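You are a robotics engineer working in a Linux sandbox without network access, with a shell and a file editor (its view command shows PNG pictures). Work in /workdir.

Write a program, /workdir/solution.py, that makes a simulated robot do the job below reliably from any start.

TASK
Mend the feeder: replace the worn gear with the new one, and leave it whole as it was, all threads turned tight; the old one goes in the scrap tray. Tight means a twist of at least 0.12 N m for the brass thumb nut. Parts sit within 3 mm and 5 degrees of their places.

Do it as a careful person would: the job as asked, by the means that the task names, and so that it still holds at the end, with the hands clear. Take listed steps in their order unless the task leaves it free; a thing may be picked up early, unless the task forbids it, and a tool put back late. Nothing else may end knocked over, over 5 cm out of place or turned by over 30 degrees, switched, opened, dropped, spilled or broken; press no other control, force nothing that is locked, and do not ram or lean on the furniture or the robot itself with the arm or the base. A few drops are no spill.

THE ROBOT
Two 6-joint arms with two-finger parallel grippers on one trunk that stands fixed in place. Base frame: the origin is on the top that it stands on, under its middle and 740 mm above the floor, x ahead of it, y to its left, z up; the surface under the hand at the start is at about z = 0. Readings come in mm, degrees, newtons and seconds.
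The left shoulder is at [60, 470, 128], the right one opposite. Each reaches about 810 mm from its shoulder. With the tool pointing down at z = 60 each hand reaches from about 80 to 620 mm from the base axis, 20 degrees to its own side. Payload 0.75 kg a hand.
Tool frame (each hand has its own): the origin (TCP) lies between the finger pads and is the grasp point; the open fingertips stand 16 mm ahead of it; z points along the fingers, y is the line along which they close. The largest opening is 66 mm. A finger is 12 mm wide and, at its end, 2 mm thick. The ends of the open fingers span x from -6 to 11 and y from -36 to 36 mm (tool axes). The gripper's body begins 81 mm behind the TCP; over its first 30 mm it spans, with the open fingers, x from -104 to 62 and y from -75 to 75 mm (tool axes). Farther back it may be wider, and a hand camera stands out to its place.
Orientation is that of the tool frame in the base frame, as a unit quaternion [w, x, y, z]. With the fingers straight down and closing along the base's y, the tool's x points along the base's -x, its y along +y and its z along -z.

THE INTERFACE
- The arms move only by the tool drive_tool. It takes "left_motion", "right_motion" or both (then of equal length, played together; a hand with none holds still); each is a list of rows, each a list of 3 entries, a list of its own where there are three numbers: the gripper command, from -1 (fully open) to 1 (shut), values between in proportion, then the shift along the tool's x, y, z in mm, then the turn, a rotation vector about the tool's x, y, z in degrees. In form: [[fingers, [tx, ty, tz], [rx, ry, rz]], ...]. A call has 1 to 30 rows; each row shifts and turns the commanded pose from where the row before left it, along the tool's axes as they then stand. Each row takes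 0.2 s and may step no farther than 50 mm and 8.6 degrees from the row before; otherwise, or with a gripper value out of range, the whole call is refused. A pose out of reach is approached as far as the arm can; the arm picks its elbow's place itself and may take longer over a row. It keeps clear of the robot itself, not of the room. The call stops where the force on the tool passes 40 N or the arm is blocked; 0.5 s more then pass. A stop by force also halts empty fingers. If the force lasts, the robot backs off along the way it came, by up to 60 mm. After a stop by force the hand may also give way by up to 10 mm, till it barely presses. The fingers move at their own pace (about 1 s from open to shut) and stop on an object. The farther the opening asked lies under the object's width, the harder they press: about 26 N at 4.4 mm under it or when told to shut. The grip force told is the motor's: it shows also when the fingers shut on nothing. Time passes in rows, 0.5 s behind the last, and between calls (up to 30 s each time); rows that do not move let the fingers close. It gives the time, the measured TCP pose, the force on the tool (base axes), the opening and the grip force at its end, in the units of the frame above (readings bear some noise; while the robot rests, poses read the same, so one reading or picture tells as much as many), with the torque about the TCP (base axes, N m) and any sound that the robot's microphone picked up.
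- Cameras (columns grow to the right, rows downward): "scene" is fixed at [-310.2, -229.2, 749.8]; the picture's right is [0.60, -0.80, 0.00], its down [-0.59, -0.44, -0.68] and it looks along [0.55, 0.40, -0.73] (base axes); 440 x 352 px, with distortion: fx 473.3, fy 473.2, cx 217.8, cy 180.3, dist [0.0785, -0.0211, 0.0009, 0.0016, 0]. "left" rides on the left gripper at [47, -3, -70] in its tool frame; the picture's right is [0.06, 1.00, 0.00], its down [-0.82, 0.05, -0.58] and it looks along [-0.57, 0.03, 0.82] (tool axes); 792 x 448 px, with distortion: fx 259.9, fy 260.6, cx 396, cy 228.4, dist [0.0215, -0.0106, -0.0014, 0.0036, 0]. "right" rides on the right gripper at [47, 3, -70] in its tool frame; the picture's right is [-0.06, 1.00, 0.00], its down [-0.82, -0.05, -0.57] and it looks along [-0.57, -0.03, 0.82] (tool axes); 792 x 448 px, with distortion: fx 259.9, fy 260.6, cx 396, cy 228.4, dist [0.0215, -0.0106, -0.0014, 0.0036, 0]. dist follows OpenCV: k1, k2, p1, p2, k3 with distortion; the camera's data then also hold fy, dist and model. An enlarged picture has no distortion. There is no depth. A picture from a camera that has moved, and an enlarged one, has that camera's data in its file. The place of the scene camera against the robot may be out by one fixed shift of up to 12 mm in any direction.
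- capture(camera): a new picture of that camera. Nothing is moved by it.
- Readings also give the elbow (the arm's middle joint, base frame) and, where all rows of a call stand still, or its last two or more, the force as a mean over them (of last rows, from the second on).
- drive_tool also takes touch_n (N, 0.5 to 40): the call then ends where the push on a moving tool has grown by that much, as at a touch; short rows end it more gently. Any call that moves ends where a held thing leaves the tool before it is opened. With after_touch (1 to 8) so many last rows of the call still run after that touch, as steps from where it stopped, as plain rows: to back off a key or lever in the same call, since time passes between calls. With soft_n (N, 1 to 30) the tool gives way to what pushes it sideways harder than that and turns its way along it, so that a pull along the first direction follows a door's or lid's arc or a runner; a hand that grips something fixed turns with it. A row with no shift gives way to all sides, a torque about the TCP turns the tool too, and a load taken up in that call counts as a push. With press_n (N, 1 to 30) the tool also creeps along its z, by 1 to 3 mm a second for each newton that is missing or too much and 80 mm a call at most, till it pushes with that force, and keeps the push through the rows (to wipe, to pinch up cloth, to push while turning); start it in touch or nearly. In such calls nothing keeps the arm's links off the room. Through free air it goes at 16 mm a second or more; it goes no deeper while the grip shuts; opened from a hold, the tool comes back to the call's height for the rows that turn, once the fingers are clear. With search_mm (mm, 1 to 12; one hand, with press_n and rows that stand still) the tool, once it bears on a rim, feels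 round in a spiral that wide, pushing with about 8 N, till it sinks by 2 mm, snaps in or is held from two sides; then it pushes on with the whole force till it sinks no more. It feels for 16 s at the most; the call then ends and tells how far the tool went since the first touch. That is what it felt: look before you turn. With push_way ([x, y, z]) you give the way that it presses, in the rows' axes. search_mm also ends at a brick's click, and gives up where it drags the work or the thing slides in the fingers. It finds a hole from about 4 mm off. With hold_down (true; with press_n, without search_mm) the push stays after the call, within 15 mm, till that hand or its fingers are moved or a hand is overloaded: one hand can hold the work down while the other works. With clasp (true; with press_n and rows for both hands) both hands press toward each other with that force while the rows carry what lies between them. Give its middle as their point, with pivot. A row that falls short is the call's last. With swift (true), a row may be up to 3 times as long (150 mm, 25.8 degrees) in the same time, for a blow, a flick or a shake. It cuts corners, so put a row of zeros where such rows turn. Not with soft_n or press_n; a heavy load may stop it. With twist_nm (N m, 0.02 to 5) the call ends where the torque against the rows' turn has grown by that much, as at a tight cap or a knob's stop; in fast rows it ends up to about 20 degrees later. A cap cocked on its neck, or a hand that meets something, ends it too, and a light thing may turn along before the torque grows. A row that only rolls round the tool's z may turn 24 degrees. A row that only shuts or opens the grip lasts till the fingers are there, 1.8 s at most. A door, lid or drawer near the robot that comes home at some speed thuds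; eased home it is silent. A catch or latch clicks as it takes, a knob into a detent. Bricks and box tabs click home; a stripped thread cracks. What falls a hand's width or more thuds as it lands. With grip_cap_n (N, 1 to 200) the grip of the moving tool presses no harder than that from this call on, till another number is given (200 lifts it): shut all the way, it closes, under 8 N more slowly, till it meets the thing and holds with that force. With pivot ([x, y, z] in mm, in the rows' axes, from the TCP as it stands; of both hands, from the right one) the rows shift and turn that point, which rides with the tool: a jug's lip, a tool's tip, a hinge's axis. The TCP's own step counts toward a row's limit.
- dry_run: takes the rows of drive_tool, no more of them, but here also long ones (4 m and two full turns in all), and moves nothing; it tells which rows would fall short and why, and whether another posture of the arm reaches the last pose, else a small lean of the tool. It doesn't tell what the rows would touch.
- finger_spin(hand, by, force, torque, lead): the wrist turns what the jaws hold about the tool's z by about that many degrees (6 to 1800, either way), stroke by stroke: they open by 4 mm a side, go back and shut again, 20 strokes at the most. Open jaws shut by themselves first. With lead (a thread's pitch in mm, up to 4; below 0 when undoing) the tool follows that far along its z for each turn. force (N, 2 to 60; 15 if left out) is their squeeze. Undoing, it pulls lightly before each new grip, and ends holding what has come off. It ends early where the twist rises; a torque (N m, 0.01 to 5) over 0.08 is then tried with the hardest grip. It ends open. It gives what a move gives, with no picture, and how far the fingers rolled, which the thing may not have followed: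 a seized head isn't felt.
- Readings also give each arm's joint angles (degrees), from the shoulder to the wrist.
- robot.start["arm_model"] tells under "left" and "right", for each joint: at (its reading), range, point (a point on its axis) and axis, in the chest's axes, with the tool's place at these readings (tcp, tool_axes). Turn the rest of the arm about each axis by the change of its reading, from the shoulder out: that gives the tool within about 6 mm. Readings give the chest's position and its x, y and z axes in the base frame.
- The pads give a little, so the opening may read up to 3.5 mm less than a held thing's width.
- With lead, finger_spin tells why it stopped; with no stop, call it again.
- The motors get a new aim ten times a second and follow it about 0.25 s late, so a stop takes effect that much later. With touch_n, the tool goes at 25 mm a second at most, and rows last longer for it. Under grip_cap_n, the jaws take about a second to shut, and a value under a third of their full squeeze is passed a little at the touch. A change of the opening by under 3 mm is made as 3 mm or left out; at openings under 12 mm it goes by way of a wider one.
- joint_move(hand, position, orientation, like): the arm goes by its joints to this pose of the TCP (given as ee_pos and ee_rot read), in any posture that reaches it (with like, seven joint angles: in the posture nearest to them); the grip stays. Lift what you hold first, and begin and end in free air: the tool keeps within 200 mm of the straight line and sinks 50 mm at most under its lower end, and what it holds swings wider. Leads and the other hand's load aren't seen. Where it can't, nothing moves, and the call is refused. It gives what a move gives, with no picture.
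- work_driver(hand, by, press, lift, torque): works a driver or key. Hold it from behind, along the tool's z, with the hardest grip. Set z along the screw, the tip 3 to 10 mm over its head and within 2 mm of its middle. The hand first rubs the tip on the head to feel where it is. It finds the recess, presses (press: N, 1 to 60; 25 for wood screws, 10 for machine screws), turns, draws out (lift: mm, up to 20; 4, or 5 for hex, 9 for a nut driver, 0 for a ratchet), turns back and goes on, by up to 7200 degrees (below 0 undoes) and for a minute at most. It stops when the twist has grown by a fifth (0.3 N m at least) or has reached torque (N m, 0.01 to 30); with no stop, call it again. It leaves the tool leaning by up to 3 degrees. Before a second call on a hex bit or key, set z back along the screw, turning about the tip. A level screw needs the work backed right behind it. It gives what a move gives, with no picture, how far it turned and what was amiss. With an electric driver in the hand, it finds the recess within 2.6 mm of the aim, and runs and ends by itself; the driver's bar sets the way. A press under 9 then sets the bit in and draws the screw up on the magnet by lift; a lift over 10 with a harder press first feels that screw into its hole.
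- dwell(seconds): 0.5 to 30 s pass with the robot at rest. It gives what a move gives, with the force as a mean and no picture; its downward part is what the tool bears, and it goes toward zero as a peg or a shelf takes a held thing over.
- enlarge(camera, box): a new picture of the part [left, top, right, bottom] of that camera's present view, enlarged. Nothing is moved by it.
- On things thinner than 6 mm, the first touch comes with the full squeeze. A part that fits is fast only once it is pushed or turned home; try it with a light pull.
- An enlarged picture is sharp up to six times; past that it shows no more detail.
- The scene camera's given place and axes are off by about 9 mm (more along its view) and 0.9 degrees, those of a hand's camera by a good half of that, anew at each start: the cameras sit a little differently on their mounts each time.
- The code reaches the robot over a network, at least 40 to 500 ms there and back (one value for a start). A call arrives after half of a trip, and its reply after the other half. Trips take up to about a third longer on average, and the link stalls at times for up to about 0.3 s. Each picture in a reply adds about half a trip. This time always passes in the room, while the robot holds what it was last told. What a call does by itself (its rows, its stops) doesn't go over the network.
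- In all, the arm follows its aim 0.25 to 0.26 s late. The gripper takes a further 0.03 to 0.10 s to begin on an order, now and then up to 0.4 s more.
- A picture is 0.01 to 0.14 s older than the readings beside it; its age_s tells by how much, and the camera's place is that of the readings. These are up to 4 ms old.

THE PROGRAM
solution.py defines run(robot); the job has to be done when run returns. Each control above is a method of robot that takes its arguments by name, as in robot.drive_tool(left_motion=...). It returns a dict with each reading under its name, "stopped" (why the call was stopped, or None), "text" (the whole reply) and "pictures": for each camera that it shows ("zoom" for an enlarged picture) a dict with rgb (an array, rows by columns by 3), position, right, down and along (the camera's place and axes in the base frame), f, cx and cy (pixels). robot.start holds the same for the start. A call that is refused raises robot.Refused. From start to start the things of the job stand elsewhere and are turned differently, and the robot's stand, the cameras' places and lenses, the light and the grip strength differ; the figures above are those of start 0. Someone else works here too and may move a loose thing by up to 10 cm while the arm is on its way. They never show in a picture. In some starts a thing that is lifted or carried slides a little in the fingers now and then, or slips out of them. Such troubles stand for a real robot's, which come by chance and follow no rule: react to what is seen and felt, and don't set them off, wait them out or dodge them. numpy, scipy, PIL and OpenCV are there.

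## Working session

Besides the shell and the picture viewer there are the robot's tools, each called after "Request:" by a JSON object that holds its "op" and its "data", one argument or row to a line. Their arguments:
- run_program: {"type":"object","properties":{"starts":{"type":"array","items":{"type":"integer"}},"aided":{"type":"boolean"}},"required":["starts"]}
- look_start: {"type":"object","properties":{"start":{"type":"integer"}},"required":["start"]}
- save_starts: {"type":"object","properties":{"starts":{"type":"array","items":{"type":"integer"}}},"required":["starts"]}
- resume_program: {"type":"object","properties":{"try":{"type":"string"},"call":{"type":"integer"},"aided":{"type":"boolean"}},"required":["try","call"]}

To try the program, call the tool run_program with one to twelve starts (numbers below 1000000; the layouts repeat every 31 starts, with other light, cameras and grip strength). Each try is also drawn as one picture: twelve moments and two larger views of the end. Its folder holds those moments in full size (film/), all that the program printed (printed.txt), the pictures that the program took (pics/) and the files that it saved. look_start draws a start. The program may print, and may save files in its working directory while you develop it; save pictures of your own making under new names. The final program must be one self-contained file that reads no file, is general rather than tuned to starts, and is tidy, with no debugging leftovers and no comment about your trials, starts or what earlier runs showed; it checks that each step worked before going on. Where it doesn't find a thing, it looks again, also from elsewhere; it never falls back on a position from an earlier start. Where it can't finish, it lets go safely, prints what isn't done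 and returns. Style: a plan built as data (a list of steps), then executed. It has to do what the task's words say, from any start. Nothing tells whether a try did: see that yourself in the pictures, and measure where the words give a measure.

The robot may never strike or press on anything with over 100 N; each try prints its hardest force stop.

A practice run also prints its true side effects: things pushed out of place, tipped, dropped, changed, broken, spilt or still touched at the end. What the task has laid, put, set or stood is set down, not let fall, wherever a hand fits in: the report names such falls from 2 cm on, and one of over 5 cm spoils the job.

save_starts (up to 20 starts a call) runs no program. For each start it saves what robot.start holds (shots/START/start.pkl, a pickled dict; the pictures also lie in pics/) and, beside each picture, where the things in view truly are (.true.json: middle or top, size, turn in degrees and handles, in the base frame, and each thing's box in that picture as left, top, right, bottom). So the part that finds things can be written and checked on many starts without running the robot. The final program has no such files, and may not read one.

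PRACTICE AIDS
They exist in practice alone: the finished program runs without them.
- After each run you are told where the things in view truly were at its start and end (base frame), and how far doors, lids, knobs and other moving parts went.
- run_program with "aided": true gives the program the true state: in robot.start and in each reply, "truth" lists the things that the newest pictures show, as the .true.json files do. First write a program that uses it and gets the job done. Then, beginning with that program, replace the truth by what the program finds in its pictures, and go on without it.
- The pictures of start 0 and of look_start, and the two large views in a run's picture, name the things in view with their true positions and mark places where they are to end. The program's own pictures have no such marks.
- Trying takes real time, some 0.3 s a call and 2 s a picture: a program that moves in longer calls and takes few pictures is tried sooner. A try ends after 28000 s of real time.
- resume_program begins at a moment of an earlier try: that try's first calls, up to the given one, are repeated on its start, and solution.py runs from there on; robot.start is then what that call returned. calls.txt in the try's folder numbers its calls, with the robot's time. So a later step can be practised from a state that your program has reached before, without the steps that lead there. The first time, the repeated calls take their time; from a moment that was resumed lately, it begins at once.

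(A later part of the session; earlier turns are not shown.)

```bash
cd /workdir && cat src/e_see.py
```

```text
# ---------------------------------------------------------------- the things and where they are

PADS = shift(2.7, 0, 12.6)           # the middle of the fingers' ends in the tool's frame


class Rest:
    """A way for a thing to lie: turned by spin, then tipped by an angle about the x axis of its place.

    The pads take it at a point where it is so wide. To tip it back they close along that axis or, with the hand at
    a given slant, across it; a small thing can be shifted from any side. Each grip comes with the hand's orientation
    for setting it down."""

    def __init__(self, shape, angle, point=None, width=0, spin=0, across=None):
        self.angle, self.width, self.pose = angle, width, lying(shape, turn(x=angle) @ turn(z=spin))
        self.centre = apply(self.pose, shape.middle)
        self.grips = []
        tipping = (90, 270) if across is None else (0, 180)
        for yaw in () if point is None else range(0, 360, 30) if angle % 180 and shape.size < 30 else tipping:
            for pitch in (-33, -16, 0, 16, 32, 44):
                hand = turn(x=across or 0) @ turn(z=yaw) @ DOWN @ turn(y=pitch)
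                grip = inv(self.pose) @ shift(*apply(self.pose, point)) @ hand @ inv(PADS)
                backs = np.linspace(angle, 0, angle // 2 + 1) if yaw in tipping else [0]
                releases = [turn(x=-back) @ hand for back in backs]
                clear = [release for release in releases
                         if apply(lying(shape, release @ inv(grip)) @ grip, BODY)[:, 2].min() > 12]
                if clear and apply(self.pose @ grip, BODY)[:, 2].min() > 18:
                    self.grips.append((grip, clear[0]))


class Thing:
    """A thing rides on the feeder, on an arm or on nothing; local is its pose on that."""

    def __init__(self, name, shape, colour=None, period=360, seat=None, grip=None, pinch=0.0, peg=0.0,
                 rests=((0,),), mark=None):
        self.name, self.shape, self.colour, self.mark = name, shape, colour, mark
        self.period = period            # it looks the same after this turn; 0 if it is round
        self.seat = seat                # its place in the feeder
        self.grip = grip                # the tool's pose on it
        self.pinch = pinch              # the opening that is read when it is held
        self.peg = peg                  # height over its seat at which it meets its peg
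        self.rests = [Rest(shape, *rest) for rest in rests]
        self.distinct = [rest for rest in self.rests if not (mark and rest.angle == 180)]     # by their outlines
        self.middle = shape.middle
        self.radius = np.linalg.norm((shape.corners - self.middle)[:, :2], axis=1).max()
        self.on, self.local = None, None
        self.found_at = None            # its pose when it was last searched for
        self.release = None             # if it was taken up tumbled, the hand's orientation for setting it down
        self.board = np.zeros((0, 3))   # points of the spares board beside it
        self.failed_grips = []          # poses from which the hand has missed it
        self.farther = 0.0              # how much farther from the camera it is in the hand than it looks

    @property
    def pose(self):
        return self.local if self.on is None else self.on.pose @ self.local

    @property
    def centre(self):
        return self.pose @ shift(*self.middle)

    @property
    def spot(self):
        """The point under its middle on which it lies."""
        return np.r_[self.centre[:2, 3], apply(self.pose, self.shape.corners)[:, 2].min()]

    @property
    def stance(self):
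        """The pose that it is to be given on a place while it is still held."""
        return np.eye(4) if self.release is None else lying(self.shape, self.release @ self.local)

    def put(self, on, pose):
        self.on, self.local = on, pose if on is None else inv(on.pose) @ pose

    def rest_in(self, pose):
        return min(self.rests, key=lambda rest: lean(pose @ inv(rest.pose)))

    def trued(self, pose):
        """A measured pose, made level if it nearly is."""
        rest = self.rest_in(pose)
        place = pose @ inv(rest.pose)
        return level(place, place[2, 3]) @ rest.pose if lean(place) < 7 else pose

    def grips(self, pose):
        """The proper ways to hold it where it stands, in its own frame."""
        free = self.shape is NUT or not self.period and pose[2, 3] < 30
        pads = shift(x=0 if self.shape is NUT else -PADS[0, 3])
        return [self.grip @ turn(z=spin) @ pads for spin in range(0, 360, 30 if free else 180)]

    def makeshifts(self, rest):
        """Other ways to take it up, each with the hand's orientation for setting it down again."""
        spins = range(0, 180, 180 if self.period or rest.angle % 180 else 30)
        return [(turn(z=spin) @ grip, release) for grip, release in rest.grips for spin in spins]


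def make_things():
    gear = dict(period=0, seat=shift(z=58), grip=shift(z=21.5) @ turn(z=90) @ DOWN, pinch=14.7, peg=14.1)
    gear_rests = [(0, (0, 0, 9), 16), (90, (0, 0, 7), 16), (180, (0, 0, 5), 16)]
    nut = dict(period=0, grip=shift(z=23) @ DOWN, pinch=23.3, peg=6.4, mark=BOSS,
               rests=[(0, (0, 0, 11), 24), (43, (0, 0, 10), 24), (90, (0, 0, 9.5), 24), (180, (0, 0, 6.5), 24)])
    lever = dict(seat=shift(20, 19, 58), grip=shift(0, -2.5, 29) @ turn(z=90) @ DOWN, pinch=11.1, peg=19.3,
                 rests=[(0, (0, -42, 15), 12), (57, (2, -42, 11.5), 23, 90, 10), (90, (-12.5, -19, 17.5), 14, -90),
                        (180, (0, -42, 4), 12, -90, 0)])
    cover = dict(period=180, seat=shift(z=80), grip=shift(z=25.5) @ DOWN, pinch=12.8, peg=12.4,
                 rests=[(0, (0, 0, 14), 14, 90), (124, (25, 8, 3), 6, 0, 34), (180, (0, 0, 2), 30, 0, 0)])
    return [Thing("feeder", FEEDER, "teal"),
            Thing("scrap tray", TRAY, "red", 180),
            Thing("new gear", gear_shape("brass"), **gear, rests=gear_rests, mark=TEETH),
            Thing("worn gear", gear_shape("worn"), **gear, rests=gear_rests[:2]),
            Thing("lever", LEVER, "orange", **lever),
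            Thing("cover", COVER, **cover, mark=KNOB),
            Thing("first nut", NUT, seat=shift(35, 0, 86), **nut),
            Thing("second nut", NUT, seat=shift(-35, 0, 86), **nut)]


class Shot:
    """An enlarged picture with the posture from which it was taken."""

    def __init__(self, arm, box):
        self.arm, self.joints, self.fingers = arm, arm.joints, finger_shape(round(arm.opening * 2) / 2)
        self.view = View(arm.robot.enlarge(camera=arm.side, box=box)["pictures"]["zoom"])

    @classmethod
    def of(cls, arm, points, margin):
        """A shot that shows these points of the base frame with a margin (mm) round them."""
        lens, seen = arm.lens, apply(inv(arm.eye), points)
        pixels, rim = lens.project(seen), margin * lens.f / max(30, seen[:, 2].mean())
        low, high = np.clip(pixels.min(0) - rim, 0, lens.size), np.clip(pixels.max(0) + rim, 0, lens.size)
        half = lens.size / 2 * np.clip(((high - low) / lens.size).max(), 1 / 6, 0.98)
        middle = np.clip((low + high) / 2, half, lens.size - half)
        return cls(arm, np.r_[middle - half, middle + half].round().astype(int).tolist())

    @property
    def eye(self):
        return self.arm.forward(self.joints + self.arm.bias)[0] @ self.arm.camera

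    def ground(self, pixels, z):
        """Where the rays through these pixels come down to the height z."""
        eye = self.eye
        rays = self.view.rays(pixels) @ eye[:3, :3].T
        return eye[:3, 3] + rays * (z - eye[2, 3]) / rays[..., 2:]

    def coloured(self, rgb, colour):
        """Which of these values show a colour."""
        tints, wanted = tone(rgb)[..., 1:] - self.arm.table_tint, tone(COLOURS[colour][0])[1:]
        return (tints @ wanted > PALEST[colour] * wanted @ wanted) & (unit(tints) @ unit(wanted) > 0.92)

    def colour_share(self, thing, seen, others):
        """How much of what should show the thing's colour does so."""
        view = self.view
        corners = view.project(apply(seen, thing.shape.corners))
        pixels = np.stack(np.meshgrid(*np.linspace(corners.min(0), corners.max(0), 24).T), -1).reshape(-1, 2)
        own = view.cast(pixels, [(thing.shape, seen), *others])[1] == MATERIALS.index(thing.colour)
        own &= view.inside(pixels)
        return (own & self.coloured(view.colours(pixels[None])[0], thing.colour)).sum() / max(1, own.sum())

    def board_beside(self, thing):
        """Points of the spares board's top near a thing that lies on the table, in the thing's frame."""
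        x, y = np.meshgrid(*[np.arange(-45, 46, 2.0)] * 2)
        points = thing.spot + np.stack([x, y, 0 * x + BOARD_HEIGHT], -1)
        pixels = self.view.project(apply(inv(self.eye), points))
        own = np.isfinite(self.view.cast(pixels.reshape(-1, 2), [(thing.shape, inv(self.eye) @ thing.pose)])[0])
        wood = self.coloured(self.view.colours(pixels), "wood") & self.view.inside(pixels) & ~own.reshape(x.shape)
        broad = cv2.morphologyEx(wood.astype(np.uint8), cv2.MORPH_OPEN, np.ones((5, 5))) > 0
        return apply(inv(thing.pose), points[broad & (thing.spot[2] < BOARD_HEIGHT / 2)])

    def spots(self, thing):
        """Places at which something of about the thing's colour or size stands out."""
        view = self.view
        scale = view.f / self.eye[2, 3] / 4
        small = cv2.resize(view.rgb, None, fx=0.25, fy=0.25, interpolation=cv2.INTER_AREA)
        if thing.colour:
            strength = self.coloured(small, thing.colour)
        else:
            calm = cv2.medianBlur(small, int(scale * 20) * 2 + 1)
            strength = (np.linalg.norm(tone(small) - tone(calm), axis=-1) / 0.25).clip(0, 1)
        strength = cv2.GaussianBlur(strength.astype(np.float32), (0, 0), 0.45 * thing.radius * scale)
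        reach = int(0.7 * thing.radius * scale) * 2 + 1
        peaks = strength >= cv2.dilate(strength, np.ones((reach, reach)))
        rows, columns = np.nonzero(peaks & (strength > (0.02 if thing.colour else 0.1)))
        pixels = np.c_[columns, rows][np.argsort(-strength[rows, columns])] * 4 + 1.5
        return [(x, y, z) for x, y, z in self.ground(pixels, thing.middle[2]) if -90 < x < 420 and abs(y) < 480]


def commonest_tint(shots):
    """The colour contrasts that most of these pictures' brighter parts have."""
    tones = np.vstack([tone(shot.view.smooth[::4, ::4]).reshape(-1, 3) for shot in shots])
    bins = np.linspace(-0.4, 0.4, 41)
    counts = np.histogram2d(*tones[tones[:, 0] > np.percentile(tones[:, 0], 25), 1:].T, [bins, bins])[0]
    return bins[list(np.unravel_index(cv2.GaussianBlur(counts, (0, 0), 1.5).argmax(), counts.shape))] + 0.01


class Chart:
    """Where the table top has been seen bare."""
    CELL = 4.0

    def __init__(self):
        x, y = np.meshgrid(np.arange(-60, 380, self.CELL), np.arange(-480, 481, self.CELL), indexing="ij")
        self.points = np.stack([x, y, 0 * x], -1)
        self.bare = np.zeros(x.shape, bool)
        self.low = self.bare.copy()                 # bare at the last overview, or taken by a known thing

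    def note(self, shot, things):
        view = shot.view
        seen = apply(inv(shot.eye), self.points)
        pixels = view.project(seen)
        shown = view.inside(pixels, 2) & (seen[..., 2] > 10)
        for nudge in 8 * circle(1, n=4):
            shown[shown] = np.isinf(view.cast(pixels[shown] + nudge, things)[0])
        shown = cv2.erode(shown.astype(np.uint8), np.ones((3, 3))) > 0
        tinted = np.linalg.norm(tone(view.colours(pixels))[..., 1:] - shot.arm.table_tint, axis=-1) > 0.2
        edged = view.sharpness(pixels, 0.7 * self.CELL * view.f / shot.eye[2, 3]) > 0.09
        self.bare[shown] = ~(tinted | edged)[shown]

    def cells(self, points):
        index = np.round((points[..., :2] - self.points[0, 0, :2]) / self.CELL).astype(int)
        return tuple(np.moveaxis(index.clip(0, np.array(self.bare.shape) - 1), -1, 0))

    def room(self, taken):
        """For each cell, how far the bare table reaches round it, short of the taken points."""
        bare = np.pad(self.bare[1:-1, 1:-1], 1).astype(np.uint8)
        bare[self.cells(taken)] = 0
        return cv2.distanceTransform(bare, cv2.DIST_L2, 5) * self.CELL

    def front(self, y, least):
        """The x at which the bare table ends ahead, within a finger's breadth of each y."""
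        x = self.points[:, 0, 0]
        ends = x[(~self.low & (x >= least)[:, None] | (x == x[-1])[:, None]).argmax(0)]
        return np.interp(y, self.points[0, :, 1], minimum_filter1d(ends, 11))


def sharpen(view, shape, fit, spread, others, about):
    """A nut is found by its round outline, and then measured by its flutes."""
    if shape is not NUT:
        return fit
    fits = [view.fit(FLUTED_NUT, fit[0] @ turn(z=angle), [*spread[:5], 4], others, (8, 5, 3, 2.5), about=about)
            for angle in (-5, 0, 5)]
    return max([fit] + fits, key=lambda fit: fit[1])


def right_way_up(view, thing, seen):
    """Of a pose and its flipped twin, the one that agrees with the thing's mark."""
    height, end, ratio, rippled, even = thing.mark
    flip = shift(z=height) @ turn(y=180) @ shift(z=-height)
    if end and abs(unit(inv(seen)[:3, 3])[2]) < 0.7:
        return seen
    if end * inv(seen)[2, 3] < 0:
        seen = seen @ flip
    x, y, _ = inv(seen)[:3, 3]
    facing = seen if thing.period else seen @ turn(z=np.degrees(np.arctan2(y, x)))
    DEBUG("  mark", view.ripple(rippled, facing) / view.ripple(even, facing))
    return seen if view.ripple(rippled, facing) > ratio * view.ripple(even, facing) else seen @ flip


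def recede(seen, thing, distance):
    """A pose in a camera's frame, moved away along the line of sight to the thing's top."""
    return shift(*(distance * unit(apply(seen, thing.middle * [1, 1, 2])))) @ seen


def calibrate_camera(arm):
    """Find where the camera sits on the hand from the outline of the open fingers."""
    given = inv(arm.camera)
    shot = Shot.of(arm, apply(arm.pose, [[0, -45, 16], [0, 45, 16], [0, 0, -20]]), 11)
    guesses = shot.view.sweep(shot.fingers, [shift(z=d) @ given for d in range(-21, 22, 3)], 150)[:5]
    tool, share, _ = max((shot.view.fit(shot.fingers, guess, [8, 8, 8, 0.3, 0.3, 0.3], prior=given)
                          for _, guess in guesses), key=lambda fit: fit[1])
    DEBUG("calib", share, twist(inv(tool) @ given), KEEP(shot, None, None))
    if share > 0.6:
        arm.camera = inv(tool)
    return share > 0.85


def learn_bias(arm, seen, covariance):
    """A thing that stands level on the table tells how the joints' readings are off."""
    pose = arm.eye @ seen
    tool, jacobian = arm.forward(arm.joints + arm.bias)
    jacobian[:3] += np.radians(np.cross(jacobian[3:].T, pose[:3, 3] - tool[:3, 3])).T
    miss, rows = Arm.gap(level(pose, 0), pose)[2:5], jacobian[2:5]
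    axes = np.kron(np.eye(2), pose[:3, :3])
    noise = (axes @ covariance @ axes.T)[2:5, 2:5]
    spread = np.diag(arm.bias_spread ** 2)
    arm.bias = arm.bias + spread @ rows.T @ np.linalg.solve(rows @ spread @ rows.T + noise, miss)
    arm.bias_spread = np.maximum(0.5 * arm.bias_spread, [0.3, 0.3, 0.4, 0.5, 0.5, 0.3])
```

```bash
cd /workdir && cat src/d_arm.py; cat dev/final.py
```

```text
# ---------------------------------------------------------------- one arm

JOINTS = [0, 1, 3, 4, 5, 6]          # the readings list a seventh joint that does not move
WIDEST = 66.0
EMPTY = 3.0                          # fingers that shut this far hold nothing
FINGERTIP = 16.1
FULL_GRIP = 200


class Trouble(Exception):
    """A step did not work out."""


class Lost(Trouble):
    """A thing is not where it was thought to be."""

    def __init__(self, thing, how="is not to be seen"):
        super().__init__(f"the {thing.name} {how}")
        self.thing = thing


class Arm:
    """Kinematics and closed-loop motion. Poses are the tool's true ones, as far as the camera has told."""

    def __init__(self, robot, side):
        self.robot, self.side = robot, side
        self.sign = 1 if side == "left" else -1
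        model = robot.start["arm_model"][side]
        self.zero, self.stops, self.pivots, self.axes = (
            np.array(model[key], float)[JOINTS] for key in ("at", "range", "point", "axis"))
        self.axes = unit(self.axes)
        self.limits = self.stops + [4, -4]
        self.limits[2:5, 0], self.limits[3, 1] = (30, -100, 18), 100     # the elbow and the wrist stay bent one way
        self.chest = shift(*robot.start["chest position"])
        tool = Rotation.from_matrix(np.array(model["tool_axes"]).T).as_matrix()
        self.tool = frame(robot.start[side + "_ee_pos"] - self.chest[:3, 3], tool)
        self.shoulder = apply(self.chest, self.pivots[1])
        self.lens = View(robot.start["pictures"][side])
        self.camera = inv(self.chest @ self.tool) @ self.lens.pose       # in the tool's frame
        self.bias = np.zeros(6)                                          # true minus read joint angles
        self.bias_spread = np.array([1.0, 1.0, 1.5, 2.5, 2.5, 1.5])
        self.friction = np.array([0.1, 0.6, 0.4, 0.15, 0.15, 0.15])      # half width of the dead band at 400 mm
        self.slack = np.zeros(6)                                         # where the aim lies in that band
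        self.sag = np.zeros(6)                                           # aim minus reading in the band's middle
        self.asked, self.held, self.table_tint = WIDEST, None, np.zeros(2)
        self.read(robot.start)
        self.aim = self.joints.copy()

    def forward(self, joints):
        """The tool's pose at these joint angles, and its motion (mm, degrees) per degree of each."""
        T, axes, pivots = self.chest, [], []
        turns = Rotation.from_rotvec(self.axes * (joints - self.zero)[:, None], degrees=True).as_matrix()
        for axis, pivot, R in zip(self.axes, self.pivots, turns):
            axes.append(T[:3, :3] @ axis)
            pivots.append(apply(T, pivot))
            T = T @ frame(pivot - R @ pivot, R)
        T, axes = T @ self.tool, np.array(axes)
        return T, np.vstack([np.radians(np.cross(axes, T[:3, 3] - pivots)).T, axes.T])

    @staticmethod
    def gap(goal, pose):
        return np.r_[goal[:3, 3] - pose[:3, 3], rotvec(goal @ inv(pose))]

    def inverse(self, goal, joints):
        """Joint angles near the given ones that reach the goal, or None."""
        for _ in range(30):
            pose, jacobian = self.forward(joints)
            step = np.linalg.lstsq(jacobian, self.gap(goal, pose), rcond=None)[0]
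            joints = joints + step * min(1, 25 / (np.abs(step[:5]).max() + 1e-9))
            if np.abs(step).max() < 1e-2:
                return joints
        return None

    def posture(self, goal):
        """Joint angles within their ranges that reach the goal with the elbow up, or None."""
        way = goal[:3, 3] - self.shoulder
        joints = np.array([np.degrees(np.arctan2(-self.sign * way[1], way[0])), 15, 85, 0, 80, 0])
        joints[5] = -self.sign * heading(inv(self.forward(joints)[0]) @ goal)
        joints = self.inverse(goal, joints)
        if joints is None:
            return None
        joints[5] = wrap(joints[5])
        return joints if self.within(self.limits, joints) else None

    def within(self, limits, joints):
        return np.abs(np.clip(joints - self.bias, *limits.T) - (joints - self.bias)).max() < 1

    def read(self, reply):
        w, x, y, z = reply[self.side + "_ee_rot"]
        told = frame(reply[self.side + "_ee_pos"], Rotation.from_quat([x, y, z, w]).as_matrix())
        joints = np.array(reply[self.side + "_joint angles"])[JOINTS]
        pose, jacobian = self.forward(joints)
        self.joints = joints + np.linalg.lstsq(np.vstack([jacobian, np.eye(6)]),
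                                               np.r_[self.gap(told, pose), np.zeros(6)], rcond=None)[0]
        self.opening = reply[self.side + "_grip_width"]
        self.push = reply[self.side + "_force"][2]
        self.torque = told[:3, 2] @ reply[self.side + "_wrist_torque"]

    @property
    def pose(self):
        return self.forward(self.joints + self.bias)[0]

    @property
    def eye(self):
        return self.pose @ self.camera

    @property
    def load(self):
        """The shoulder's friction grows with the arm's extension."""
        return np.array([1, norm(self.pose[:2, 3] - self.shoulder[:2]) / 400, 1, 1, 1, 1])

    @property
    def play(self):
        return self.friction * self.load

    def above(self, goal, height, way=np.eye(3)[2]):
        """The goal raised by that height, or by as much of it as the arm reaches."""
        while height > 0 and self.posture(shift(*(height * way)) @ goal) is None:
            height -= 5
        return shift(*(max(0, height) * way)) @ goal

    def short_of(self, goal, distance):
        return self.above(goal, distance, -goal[:3, 2])

    def send(self, steps, aim, **options):
        """Play rows that end at this aim. Returns why the robot stopped early, if it did."""
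        rows = [[1 - 2 * self.asked / WIDEST, step[:3], step[3:]] for step in np.round(steps, 4).tolist()]
        joints = self.joints
        reply = self.robot.drive_tool(**{self.side + "_motion": rows}, **options)
        self.read(reply)
        self.slack = np.clip(self.slack + (aim - self.aim) - (self.joints - joints), -self.play, self.play)
        self.aim = aim.copy()
        if reply["stopped"]:
            DEBUG("    STOPPED", reply["stopped"], self.pose[:3, 3])
            self.aim, self.slack = self.joints.copy(), np.zeros(6)
        elif "out of reach" in reply["text"]:                            # the remaining rows were not played
            self.aim, self.slack = self.joints + self.sag, np.zeros(6)
            raise Trouble(f"a place is out of the {self.side} arm's reach")
        if self.held and self.opening < EMPTY:
            thing, self.held = self.held, None
            thing.put(None, thing.pose)
            raise Lost(thing, "slipped out of the fingers")
        return reply["stopped"]

    def drive(self, aims, **options):
        """Play joint aims, one a row where a row can go that far."""
        path, steps = [self.aim], []
        for aim in aims:
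            last = path[-1]
            whole = twist(inv(self.forward(last)[0]) @ self.forward(aim)[0])
            count = int(max(norm(whole[:3]) / 48, norm(whole[3:]) / 8.3)) + 1
            path += [last + (aim - last) * (k + 1) / count for k in range(count)]
        poses = [self.forward(aim)[0] for aim in path]
        steps = [twist(inv(a) @ b) for a, b in zip(poses, poses[1:])]
        for first in range(0, len(steps), 30):
            stopped = self.send(steps[first:first + 30], path[min(first + 30, len(steps))], **options)
            if stopped:
                return stopped
        return None

    def follow(self, path, **options):
        """Drive along read joint angles; each aim leads its joint by the friction's dead band."""
        aims, slack, previous, play = [], self.slack, self.joints, self.play
        for joints in path:
            change = joints - previous
            slack = slack + (np.sign(change) * play - slack) * (np.abs(change) / 0.12).clip(0, 1)
            aims.append(joints + (self.aim - self.joints) + (slack - self.slack))
            previous = joints
        return self.drive(aims, **options)

    def leg(self, joints, goal, speed):
        """Joint angles along the straight way to a goal, the wrist rolling whichever way round it can."""
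        begin = self.forward(joints)[0]
        way, change = goal[:3, 3] - begin[:3, 3], inv(begin) @ goal
        tilt = lean(change) * unit(np.cross([0, 0, 1], change[:3, 2]))
        nearest = heading(inv(turn(*tilt)) @ change)
        far = norm(way) > 50 or abs(nearest) > 10
        for spin in (nearest, nearest - 360 * np.sign(nearest))[:1 + far]:
            count, path = int(np.ceil(max(norm(way) / speed, norm([*tilt, spin]) / 7.5, 1))), [joints]
            for k in np.arange(1, count + 1) / count:
                path.append(self.inverse(shift(*(k * way)) @ begin @ turn(*(k * tilt)) @ turn(z=k * spin), path[-1]))
                if path[-1] is None or not self.within(self.stops, path[-1]):
                    break
            else:
                return path[1:]
        raise Trouble("a place is out of reach")

    def line(self, goals, speed):
        """Read joint angles along straight ways through the goals, at up to speed mm a row."""
        path = [self.joints + self.bias]
        for goal in goals:
            path += self.leg(path[-1], goal, speed)
        return [joints - self.bias for joints in path[1:]]

    def move(self, *goals, speed=30.0):
        if self.follow(self.line(goals, speed)):
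            raise Trouble(f"the {self.side} arm met something on its way")

    def rise(self, height, speed=6.0):
        self.move(shift(z=height) @ self.pose, speed=speed)

    def nod(self, depth):
        """Sink by the shoulder alone, which leaves the sticking joints of the wrist at rest."""
        drop = -self.forward(self.joints + self.bias)[1][2, 1]
        return self.follow([self.joints + [0, depth / drop, 0, 0, 0, 0]])

    def lower(self, depth, force=5.0, step=2.0):
        """Go down by that depth, or until something bears the hand with that force. True at a touch."""
        floor, free, short = self.pose[2, 3] - depth, None, 0.0
        while self.pose[2, 3] > floor:
            height = self.pose[2, 3]
            if self.nod(step) if depth < 12 else self.follow(self.line([shift(z=-step) @ self.pose], step)):
                return True
            sunk = height - self.pose[2, 3]
            short = max(0.0, short + step - sunk) if sunk < step / 2 else 0.0
            free = min(self.push, 6.0) if free is None else free
            DEBUG("    lower", self.pose[:3, 3], self.push)
            if (short > 0 and self.push > max(free, 2.0) + force) or self.push > free + 3 * force or short > 14:
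                return True
        return False

    def ease(self):
        """Take back the load that the joints have taken up since the tool was last settled in free air."""
        self.drive([self.joints + self.sag] * 2)
        self.slack = np.zeros(6)

    def settle(self, goal, point=(0, 0, 12), across=0.8, along=2.0, tilt=1.0, tries=10):
        """Nudge the tool until its point is at the goal's; small errors are left to the light joints."""
        start = self.aim - self.joints
        for attempt in range(tries + 1):
            pose, jacobian = self.forward(self.joints + self.bias)
            miss = self.gap(goal @ shift(*point), pose @ shift(*point))
            good = norm(miss[:2]) < across and abs(miss[2]) < along and norm(miss[3:]) < tilt
            blocked = (np.abs(self.aim - self.joints - start) > 2 * self.play + 1.0).any()
            if good or blocked or attempt == tries:
                self.sag = self.sag if blocked else self.aim - self.joints - self.slack
                DEBUG("    settle", attempt, "blocked" * int(blocked), miss) if not good else 0
                return miss
            jacobian[:3] += np.radians(np.cross(jacobian[3:].T, pose[:3, :3] @ point)).T
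            care = np.array([4 / across, 4 / across, 1.5 / along, 1 / tilt, 1 / tilt, 2 / tilt])
            effort = np.diag([0.5, 4, 2, 1, 0.5, 0.5])
            for frozen in ([1, 2], [1], []):
                free = [j for j in range(6) if j not in frozen]
                step = np.zeros(6)
                step[free] = np.linalg.lstsq(np.vstack([jacobian * care[:, None], 0.3 * effort])[:, free],
                                             np.r_[miss * care, np.zeros(6)], rcond=None)[0]
                left = miss - jacobian @ step
                if abs(left[2]) < 0.8 * along and norm(left[3:]) < 0.7 * tilt:
                    break
            if self.follow([self.joints + step] * 2):
                return self.gap(goal @ shift(*point), self.pose @ shift(*point))

    def roll(self, degrees, step=24.0, **options):
        """Turn the wrist alone, clockwise as seen from behind the tool."""
        count = int(abs(degrees) / (step + 1e-6)) + 1
        for rows in np.array_split(np.full(count, degrees / count), (count + 29) // 30):
            aim = self.aim - [0, 0, 0, 0, 0, self.sign * rows.sum()]
            stopped = self.send([[0, 0, 0, 0, 0, angle] for angle in rows], aim, **options)
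            if stopped:
                return stopped
        return None

    def grip(self, opening, force=FULL_GRIP):
        """Open or shut the fingers and wait until they stand still."""
        self.asked, self.held = opening, None
        self.drive([self.aim], grip_cap_n=force)

    def measure_friction(self):
        """Rock the joints to and fro in free air to find their dead bands."""
        middle, swing, lags = self.aim.copy(), np.array([1.0, 2.0, -2.0, 1.5, 1.5, 1.5]), []
        for way in (1, -1, 1, -1, 1):
            self.drive([self.aim + (middle + way * swing - self.aim) * k / 3 for k in (1, 2, 3, 3)])
            lags.append(way * np.sign(swing) * (self.aim - self.joints))
        self.friction = np.clip(0.9 * np.mean(lags[1:], 0) / self.load, 0.05, [0.3, 1.0, 0.9, 0.4, 0.4, 0.3])
        self.slack = np.sign(swing) * self.play
        DEBUG("friction", self.friction)
import glob,re,ast
HEAD='''"""Mend the filament feeder: swap its worn gear for the new one, put it together again and turn the nuts tight.

PLAN, at the end of the file, lists the steps. Things are found by fitting their shapes to the edges in the hand
cameras' pictures. The joints' readings are off, so every move near a thing is aimed from a fresh picture of it. Each
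step checks its result; after a mishap the hands back off, whatever is lost is searched for, and the step is redone.
"""
'''
s=''.join(open(f).read() for f in sorted(glob.glob('/workdir/src/*.py')))
s=HEAD+'\n'.join(l for l in s.split('\n') if not re.match(r'\s*DEBUG(\(| = )',l))
assert not re.search('DEBUG|KEEP|TRUTH',s)
ast.parse(s)
open('/workdir/tmp/final.py','w').write(s)
```

```bash
cd /workdir && python3 dev/final.py && python3 dev/lint.py tmp/final.py; cp tmp/final.py solution.py; wc -l solution.py; sed -n 1,330p solution.py
```

```text
undefined names []
unused defs []
unused names ['_']
attrs set, never read []
attrs unknown ['Refused', 'drive_tool', 'enlarge']
long []
1982 solution.py
"""Mend the filament feeder: swap its worn gear for the new one, put it together again and turn the nuts tight.

PLAN, at the end of the file, lists the steps. Things are found by fitting their shapes to the edges in the hand
cameras' pictures. The joints' readings are off, so every move near a thing is aimed from a fresh picture of it. Each
step checks its result; after a mishap the hands back off, whatever is lost is searched for, and the step is redone.
"""
from functools import lru_cache

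import cv2
import numpy as np
from scipy.ndimage import minimum_filter1d
from scipy.spatial.distance import cdist
from scipy.spatial.transform import Rotation


# ---------------------------------------------------------------- geometry (mm, degrees)

def frame(pos=(0, 0, 0), rot=None):
    T = np.eye(4)
    T[:3, 3] = pos
    if rot is not None:
        T[:3, :3] = rot
    return T


def shift(x=0.0, y=0.0, z=0.0):
    return frame((x, y, z))


def turn(x=0.0, y=0.0, z=0.0):
    return frame(rot=Rotation.from_rotvec([x, y, z], degrees=True).as_matrix())


def inv(T):
    return frame(-T[:3, :3].T @ T[:3, 3], T[:3, :3].T)


def apply(T, points):
    return np.asarray(points, float) @ T[:3, :3].T + T[:3, 3]


def rotvec(T):
    return Rotation.from_matrix(T[:3, :3]).as_rotvec(degrees=True)


def twist(T):
    """A small pose as six numbers: shift, then turn."""
    return np.r_[T[:3, 3], rotvec(T)]


def untwist(v):
    return shift(*v[:3]) @ turn(*v[3:])


def heading(T):
    return np.degrees(np.arctan2(T[1, 0], T[0, 0]))


def level(T, z):
    return shift(T[0, 3], T[1, 3], z) @ turn(z=heading(T))


def lean(T):
    """Angle between a pose's z axis and the z axis of the frame that it is given in."""
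    return np.degrees(np.arccos(np.clip(T[2, 2], -1, 1)))


def wrap(angle, period=360.0):
    return (angle + period / 2) % period - period / 2


def unit(v):
    return v / (np.linalg.norm(v, axis=-1, keepdims=True) + 1e-12)


def norm(v):
    return float(np.linalg.norm(v))


def apart(a, b):
    """Distance between two poses as seen from above."""
    return norm(a[:2, 3] - b[:2, 3])


DOWN = turn(y=180)


def plumb(tool):
    """The nearest pose of a tool that points straight down."""
    return level(tool @ DOWN, tool[2, 3]) @ DOWN


# ---------------------------------------------------------------- shapes of the things

# Each material with the colours in which it may show; "rest" is whatever lies behind.
COLOURS = {
    "rest": [(130, 137, 143), (215, 175, 125)],
    "black": [(50, 50, 55)],
    "finger": [(28, 26, 25)],
    "teal": [(35, 115, 110)],
    "orange": [(200, 95, 50)],
    "red": [(175, 45, 42)],
    "wood": [(215, 175, 125)],
    "grey": [(85, 85, 88), (175, 175, 180)],
    "worn": [(60, 55, 52), (140, 132, 125)],
    "steel": [(70, 70, 70), (200, 200, 200)],
    "white": [(215, 212, 205)],
    "brass": [(150, 110, 30), (255, 250, 215)],
    "hole": [(35, 24, 10)],
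}
MATERIALS = list(COLOURS)
PALEST = {"teal": 0.25, "red": 0.3, "wood": 0.4, "orange": 0.55}       # the least share of its tint that a colour shows


def circle(radius, x=0.0, y=0.0, n=32):
    a = (np.arange(n) + 0.5) * 2 * np.pi / n
    return np.c_[x + radius * np.cos(a), y + radius * np.sin(a)]


def oblong(x0, x1, y0, y1, corner=0.0, n=3):
    """Outline of a rectangle whose corners are rounded in n straight pieces."""
    if corner <= 0:
        return np.array([[x1, y1], [x0, y1], [x0, y0], [x1, y0]], float)
    centres = oblong(x0 + corner, x1 - corner, y0 + corner, y1 - corner)
    return np.array([c + corner * np.array([np.cos(a), np.sin(a)]) for k, c in enumerate(centres)
                     for a in (k + np.arange(n + 1) / n) * np.pi / 2])


class Solid:
    """A convex solid between two anticlockwise outlines, grown by a rounding radius."""

    def __init__(self, material, low, high, rounding=0.0, weight=1.0, crease=False, foot=True):
        self.material = MATERIALS.index(material)
        self.low, self.high, self.rounding = low, high, rounding
        self.weight, self.crease, self.foot = weight, crease, foot
        following = np.roll(low, -1, 0), np.roll(high, -1, 0)
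        self.sides = unit(np.cross(following[0] - high, following[1] - low))
        self.up = unit(np.cross(high, following[1]).sum(0))
        self.normals = np.vstack([self.sides, self.up, -self.up])
        self.offsets = (self.normals @ np.vstack([low, high]).T).max(1) + 0.8 * rounding

    def edges(self):
        """Each edge as its two ends, its two faces' normals, and whether it shows as a crease."""
        for i, side in enumerate(self.sides):
            k = (i + 1) % len(self.sides)
            yield self.high[i], self.high[k], side, self.up, self.crease
            yield self.low[i], self.high[i], side, self.sides[i - 1], False
            if self.foot:
                yield self.low[i], self.low[k], side, -self.up, self.crease


def prism(material, outline, z0, z1, pose=np.eye(4), **options):
    low, high = (apply(pose, np.c_[outline, np.full(len(outline), z)]) for z in (z0, z1))
    return Solid(material, low, high, **options)


def block(material, x0, x1, y0, y1, z0, z1, r=0.0, **options):
    return prism(material, oblong(x0 + r, x1 - r, y0 + r, y1 - r), z0 + r, z1 - r, rounding=r, **options)


def cone(material, r0, r1, z0, z1, x=0.0, y=0.0, n=16, **options):
    low, high = (np.c_[circle(r, x, y, n), np.full(n, z)] for r, z in ((r0, z0), (r1, z1)))
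    return Solid(material, low, high, **options)


class Shape:
    """A rigid thing: solids, the rims of its bores as (x, y, z, radius, up or down), and points along all edges."""

    def __init__(self, solids, bores=(), spacing=1.0):
        self.solids = solids
        rows = []
        for index, solid in enumerate(solids):
            for a, b, n0, n1, crease in solid.edges() if solid.weight else ():
                count = max(1, round(norm(b - a) / spacing))
                rows += [np.r_[a + (b - a) * (k + 0.5) / count, unit(b - a), n0, n1,
                               solid.rounding, solid.weight, solid.material, index, crease]
                         for k in range(count)]
        for x, y, z, radius, way in bores:
            rows += [np.r_[x + radius * c, y + radius * s, z, -s, c, 0, -c, -s, 0, 0, 0, way,
                           0, 1, solids[0].material, -1, 2] for c, s in circle(1, n=24)]
        rows = np.array(rows)
        for index, solid in enumerate(solids):
            buried = (rows[:, :3] @ solid.normals.T < solid.offsets + 0.01).all(1)
            rows = rows[~(buried & (rows[:, 14] == solid.material) & (rows[:, 15] != index) & (rows[:, 16] != 2))]
        self.points, self.tangents, self.n0, self.n1 = np.split(rows[:, :12], 4, axis=1)
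        self.rounding, self.weight = rows[:, 12], rows[:, 13]
        self.material, self.index, self.kind = rows[:, 14:].astype(int).T
        self.corners = np.vstack([np.vstack([s.low, s.high]) for s in solids])
        self.size = np.ptp(self.corners, axis=0).max()
        self.middle = (self.corners.min(0) + self.corners.max(0)) / 2
        self.bound = np.linalg.norm(self.corners - self.middle, axis=1).max() + 2

    def distance(self, points):
        """How far at least all the points stay outside the shape."""
        return min((points @ solid.normals.T - solid.offsets).max(1).min() for solid in self.solids)

    def hit(self, eye, rays):
        """Depth and material at which rays from the eye first meet the shape (inf and 0 for a miss)."""
        depth, material = np.full(len(rays), np.inf), np.zeros(len(rays), int)
        if np.linalg.norm(np.cross(unit(rays), self.middle - eye), axis=1).min(initial=np.inf) > self.bound:
            return depth, material
        for solid in self.solids:
            slope = rays @ solid.normals.T
            slope[np.abs(slope) < 1e-9] = 1e-9
            t = (solid.offsets - solid.normals @ eye) / slope
            enter, leave = np.where(slope < 0, t, 0).max(1), np.where(slope > 0, t, np.inf).min(1)
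            nearer = (enter < leave) & (enter < depth)
            depth[nearer], material[nearer] = enter[nearer], solid.material
        return depth, material


def rim(x0, x1, y0, y1, z, spacing=15):
    """Points round a level rectangle."""
    corners = oblong(x0, x1, y0, y1)
    sides = zip(corners, np.roll(corners, 1, 0))
    points = np.vstack([np.linspace(a, b, int(norm(b - a) / spacing) + 2) for a, b in sides])
    return np.c_[points, np.full(len(points), z)]


def lying(shape, orientation):
    """The pose in which a shape, so turned, lies with its middle over the origin."""
    pose = frame(rot=orientation[:3, :3]) @ shift(*-shape.middle)
    return shift(z=-apply(pose, shape.corners)[:, 2].min()) @ pose


def joined(shapes):
    """One shape from (shape, pose) pairs."""
    return Shape([Solid(MATERIALS[s.material], apply(T, s.low), apply(T, s.high), s.rounding, s.weight,
                        s.crease, s.foot) for shape, T in shapes for s in shape.solids], spacing=2)


# The feeder's frame: origin on the table under the shaft, x along the cover towards the lever.
# A part's frame: origin at the foot of its bore (the cover: between its bores), axes as when fitted.

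def feeder_shape():
    solids = [block("black", -55.3, 55.3, -45.25, 45.25, 0, 10.4, 1.5, foot=False),
              prism("teal", oblong(-43, 43, -29, 29, 6), 52, 58),
              block("teal", -29, 29, -15, 15, 14, 52, weight=0),
              block("teal", -47, 47, -15, 15, 10, 14, weight=0),
              block("teal", 28, 34, -25, -17, 58, 66.5, weight=0)]
    for x, y, top in ((0, 0, 72.1), (20, 19, 77.3)):
        solids += [prism("teal", circle(2.5, x, y, 8), 58, top - 1, weight=0),
                   prism("steel", circle(1.8, x, y, 16), top - 0.2, top)]
    for side in (1, -1):
        outward = shift(8, 0, 63.4) @ turn(x=-90 * side)
        solids += [block("teal", 3.2, 12.4, *sorted([12.5 * side, 29 * side]), 58, 67.8, 0.7),
                   prism("brass", circle(4, n=6), 29, 33, outward, weight=0),
                   prism("white", circle(1.8, n=16), 33, 43.1, outward),
                   prism("teal", circle(6, 35 * side), 58, 80.2, crease=True),
                   prism("steel", circle(3, 35 * side, n=16), 80, 90.5),
                   cone("steel", 3, 2.05, 90.5, 92.4, 35 * side, crease=True)]
    return Shape(solids)


@lru_cache
def finger_shape(opening):
    """The ends of both fingers in the tool's frame."""
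    root = np.array([[17.25, 22.1, -30], [-12.35, 22.1, -30], [-18.45, 4.5, -30], [17.25, 4.5, -30]])
    tip = np.array([[8.05, 1.8, 16.1], [-1.85, 1.8, 16.1], [-1.85, 0, 16.1], [8.05, 0, 16.1]])
    root, tip = root + [0, opening / 2, 0], tip + [0, opening / 2, 0]
    return Shape([Solid("finger", root, tip, foot=False),
                  Solid("finger", (root * [1, -1, 1])[::-1], (tip * [1, -1, 1])[::-1], foot=False)], spacing=0.6)


@lru_cache
def finger_points(opening):
    """Points all over both fingers in the tool's frame."""
    heights = [-81, -30, 16.1]
    bounds = [[-25, -18.5, -1.9], [25, 17.3, 8.1], [4.5, 4.5, 0], [42, 22.1, 1.8]]
    rims = [rim(*(np.interp(z, heights, bound) for bound in bounds), z, 6) for z in np.arange(16.1, -81, -5)]
    points = np.vstack(rims) + [0, opening / 2, 0]
    return np.vstack([points, points * [1, -1, 1]])


BODY = np.vstack([rim(-35, 35, -75, 75, -81), rim(-104, 62, -25, 25, -81), rim(35, 62, -21, 21, -60),
                  rim(-35, 35, -35, 35, -200)])
HAND = np.vstack([BODY, rim(-19, 17, -38, 38, -30)])


def nut_shape(wheel):
    return Shape(wheel + [prism("brass", circle(7.4), 0, 5, crease=True)],
                 [(0, 0, 14, 3.3, 1), (0, 0, 0, 3.95, -1)], spacing=0.5)


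def gear_shape(material):
    return Shape([cone(material, 8.0, 7.65, 0, 14, n=32, crease=True)],
                 [(0, 0, 14, 2.7, 1), (0, 0, 0, 2.7, -1)], spacing=0.5)


FEEDER = feeder_shape()
TRAY = Shape([prism("red", oblong(-55, 55, -45, 45, 8), 0, 22)], spacing=2)
TRAY_WALLS = Shape([block("red", *sides, 0, 22) for sides in
                    ((-55, -49, -43, 43), (49, 55, -43, 43), (-53, 53, -45, -39), (-53, 53, 39, 45))], spacing=10)
BOARD_HEIGHT = 9.0
NUT = nut_shape([prism("brass", circle(12.1), 5, 14, crease=True)])
FLUTED_NUT = nut_shape([prism("brass", circle(12.45, n=6), 5, 14, turn(z=15 * k), crease=True) for k in range(4)])
COVER = Shape([prism("grey", oblong(-43, 43, -15, 15, 6.2, 2), 0, 6), block("grey", -13, 13, -7, 7, 4, 18, 1.5)],
              [(x, 0, z, 3.56, way) for x in (35, -35) for z, way in ((6, 1), (0, -1))])
LEVER = Shape([prism("orange", oblong(-6, 6, -63, 7, 4), 0, 20), prism("orange", oblong(-16, 0, -26, -12, 3), 15, 20),
               prism("steel", circle(2.35, -3.6, -19, 16), 20, 20.3),
               prism("steel", circle(5.5, -3.6, -19, 16), 3, 8, weight=0)],
              [(0, 0, 20, 2.9, 1), (0, 0, 0, 2.9, -1)])

# Some parts have much the same outline either way up. Each mark gives the height about which the part flips, the end
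# that bears the mark (1 top, -1 foot, 0 neither), and how many times more the brightness ripples along its first lines
# than along its second.
ARC = circle(7.8, n=240)[np.arange(-37, 37)]
TEETH = (7, 0, 1, [np.c_[ARC, np.full(len(ARC), z)] for z in (3.5, 4.25, 5)],
         [np.c_[ARC, np.full(len(ARC), z)] for z in (9, 9.75, 10.5)])
BOSS = (9.5, -1, 5, [np.linspace((x, 5.4 * side, 0), (x, 8.8 * side, 0), 25) for x in (-1, 0, 1) for side in (1, -1)],
        [np.linspace((-1.7, y * side, 0), (1.7, y * side, 0), 25) for y in (5.3, 5.8, 9) for side in (1, -1)])
KNOB = (3, 1, 2.5, [np.linspace((x, -11, 17), (x, 11, 17), 60) for x in (-8, -4, 0, 4, 8)],
        [np.linspace((x, -11, 6), (x, 11, 6), 60) for x in (-25, -23, 23, 25)])


# ---------------------------------------------------------------- fitting shapes to pictures

def tone(rgb):
    """Brightness and two colour contrasts, whose differences hardly depend on the light."""
    log = np.log(np.asarray(rgb, np.float32) + 14)
    return np.stack([log.mean(-1) * 0.6, log[..., 0] - log[..., 1], log[..., 1] - log[..., 2]], -1)


def expected_steps():
    """For each inner and outer material, the ways in which the tone may step across their edge."""
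    steps = np.zeros((len(MATERIALS), len(MATERIALS), 4, 3), np.float32)
    for i, inner in enumerate(COLOURS.values()):
        for k, outer in enumerate(COLOURS.values()):
            ways = [unit(tone(b) - tone(a)) for a in inner for b in outer] if i != k else [(1, 0, 0), (-1, 0, 0)]
            steps[i, k] = (ways * 4)[:4]
```

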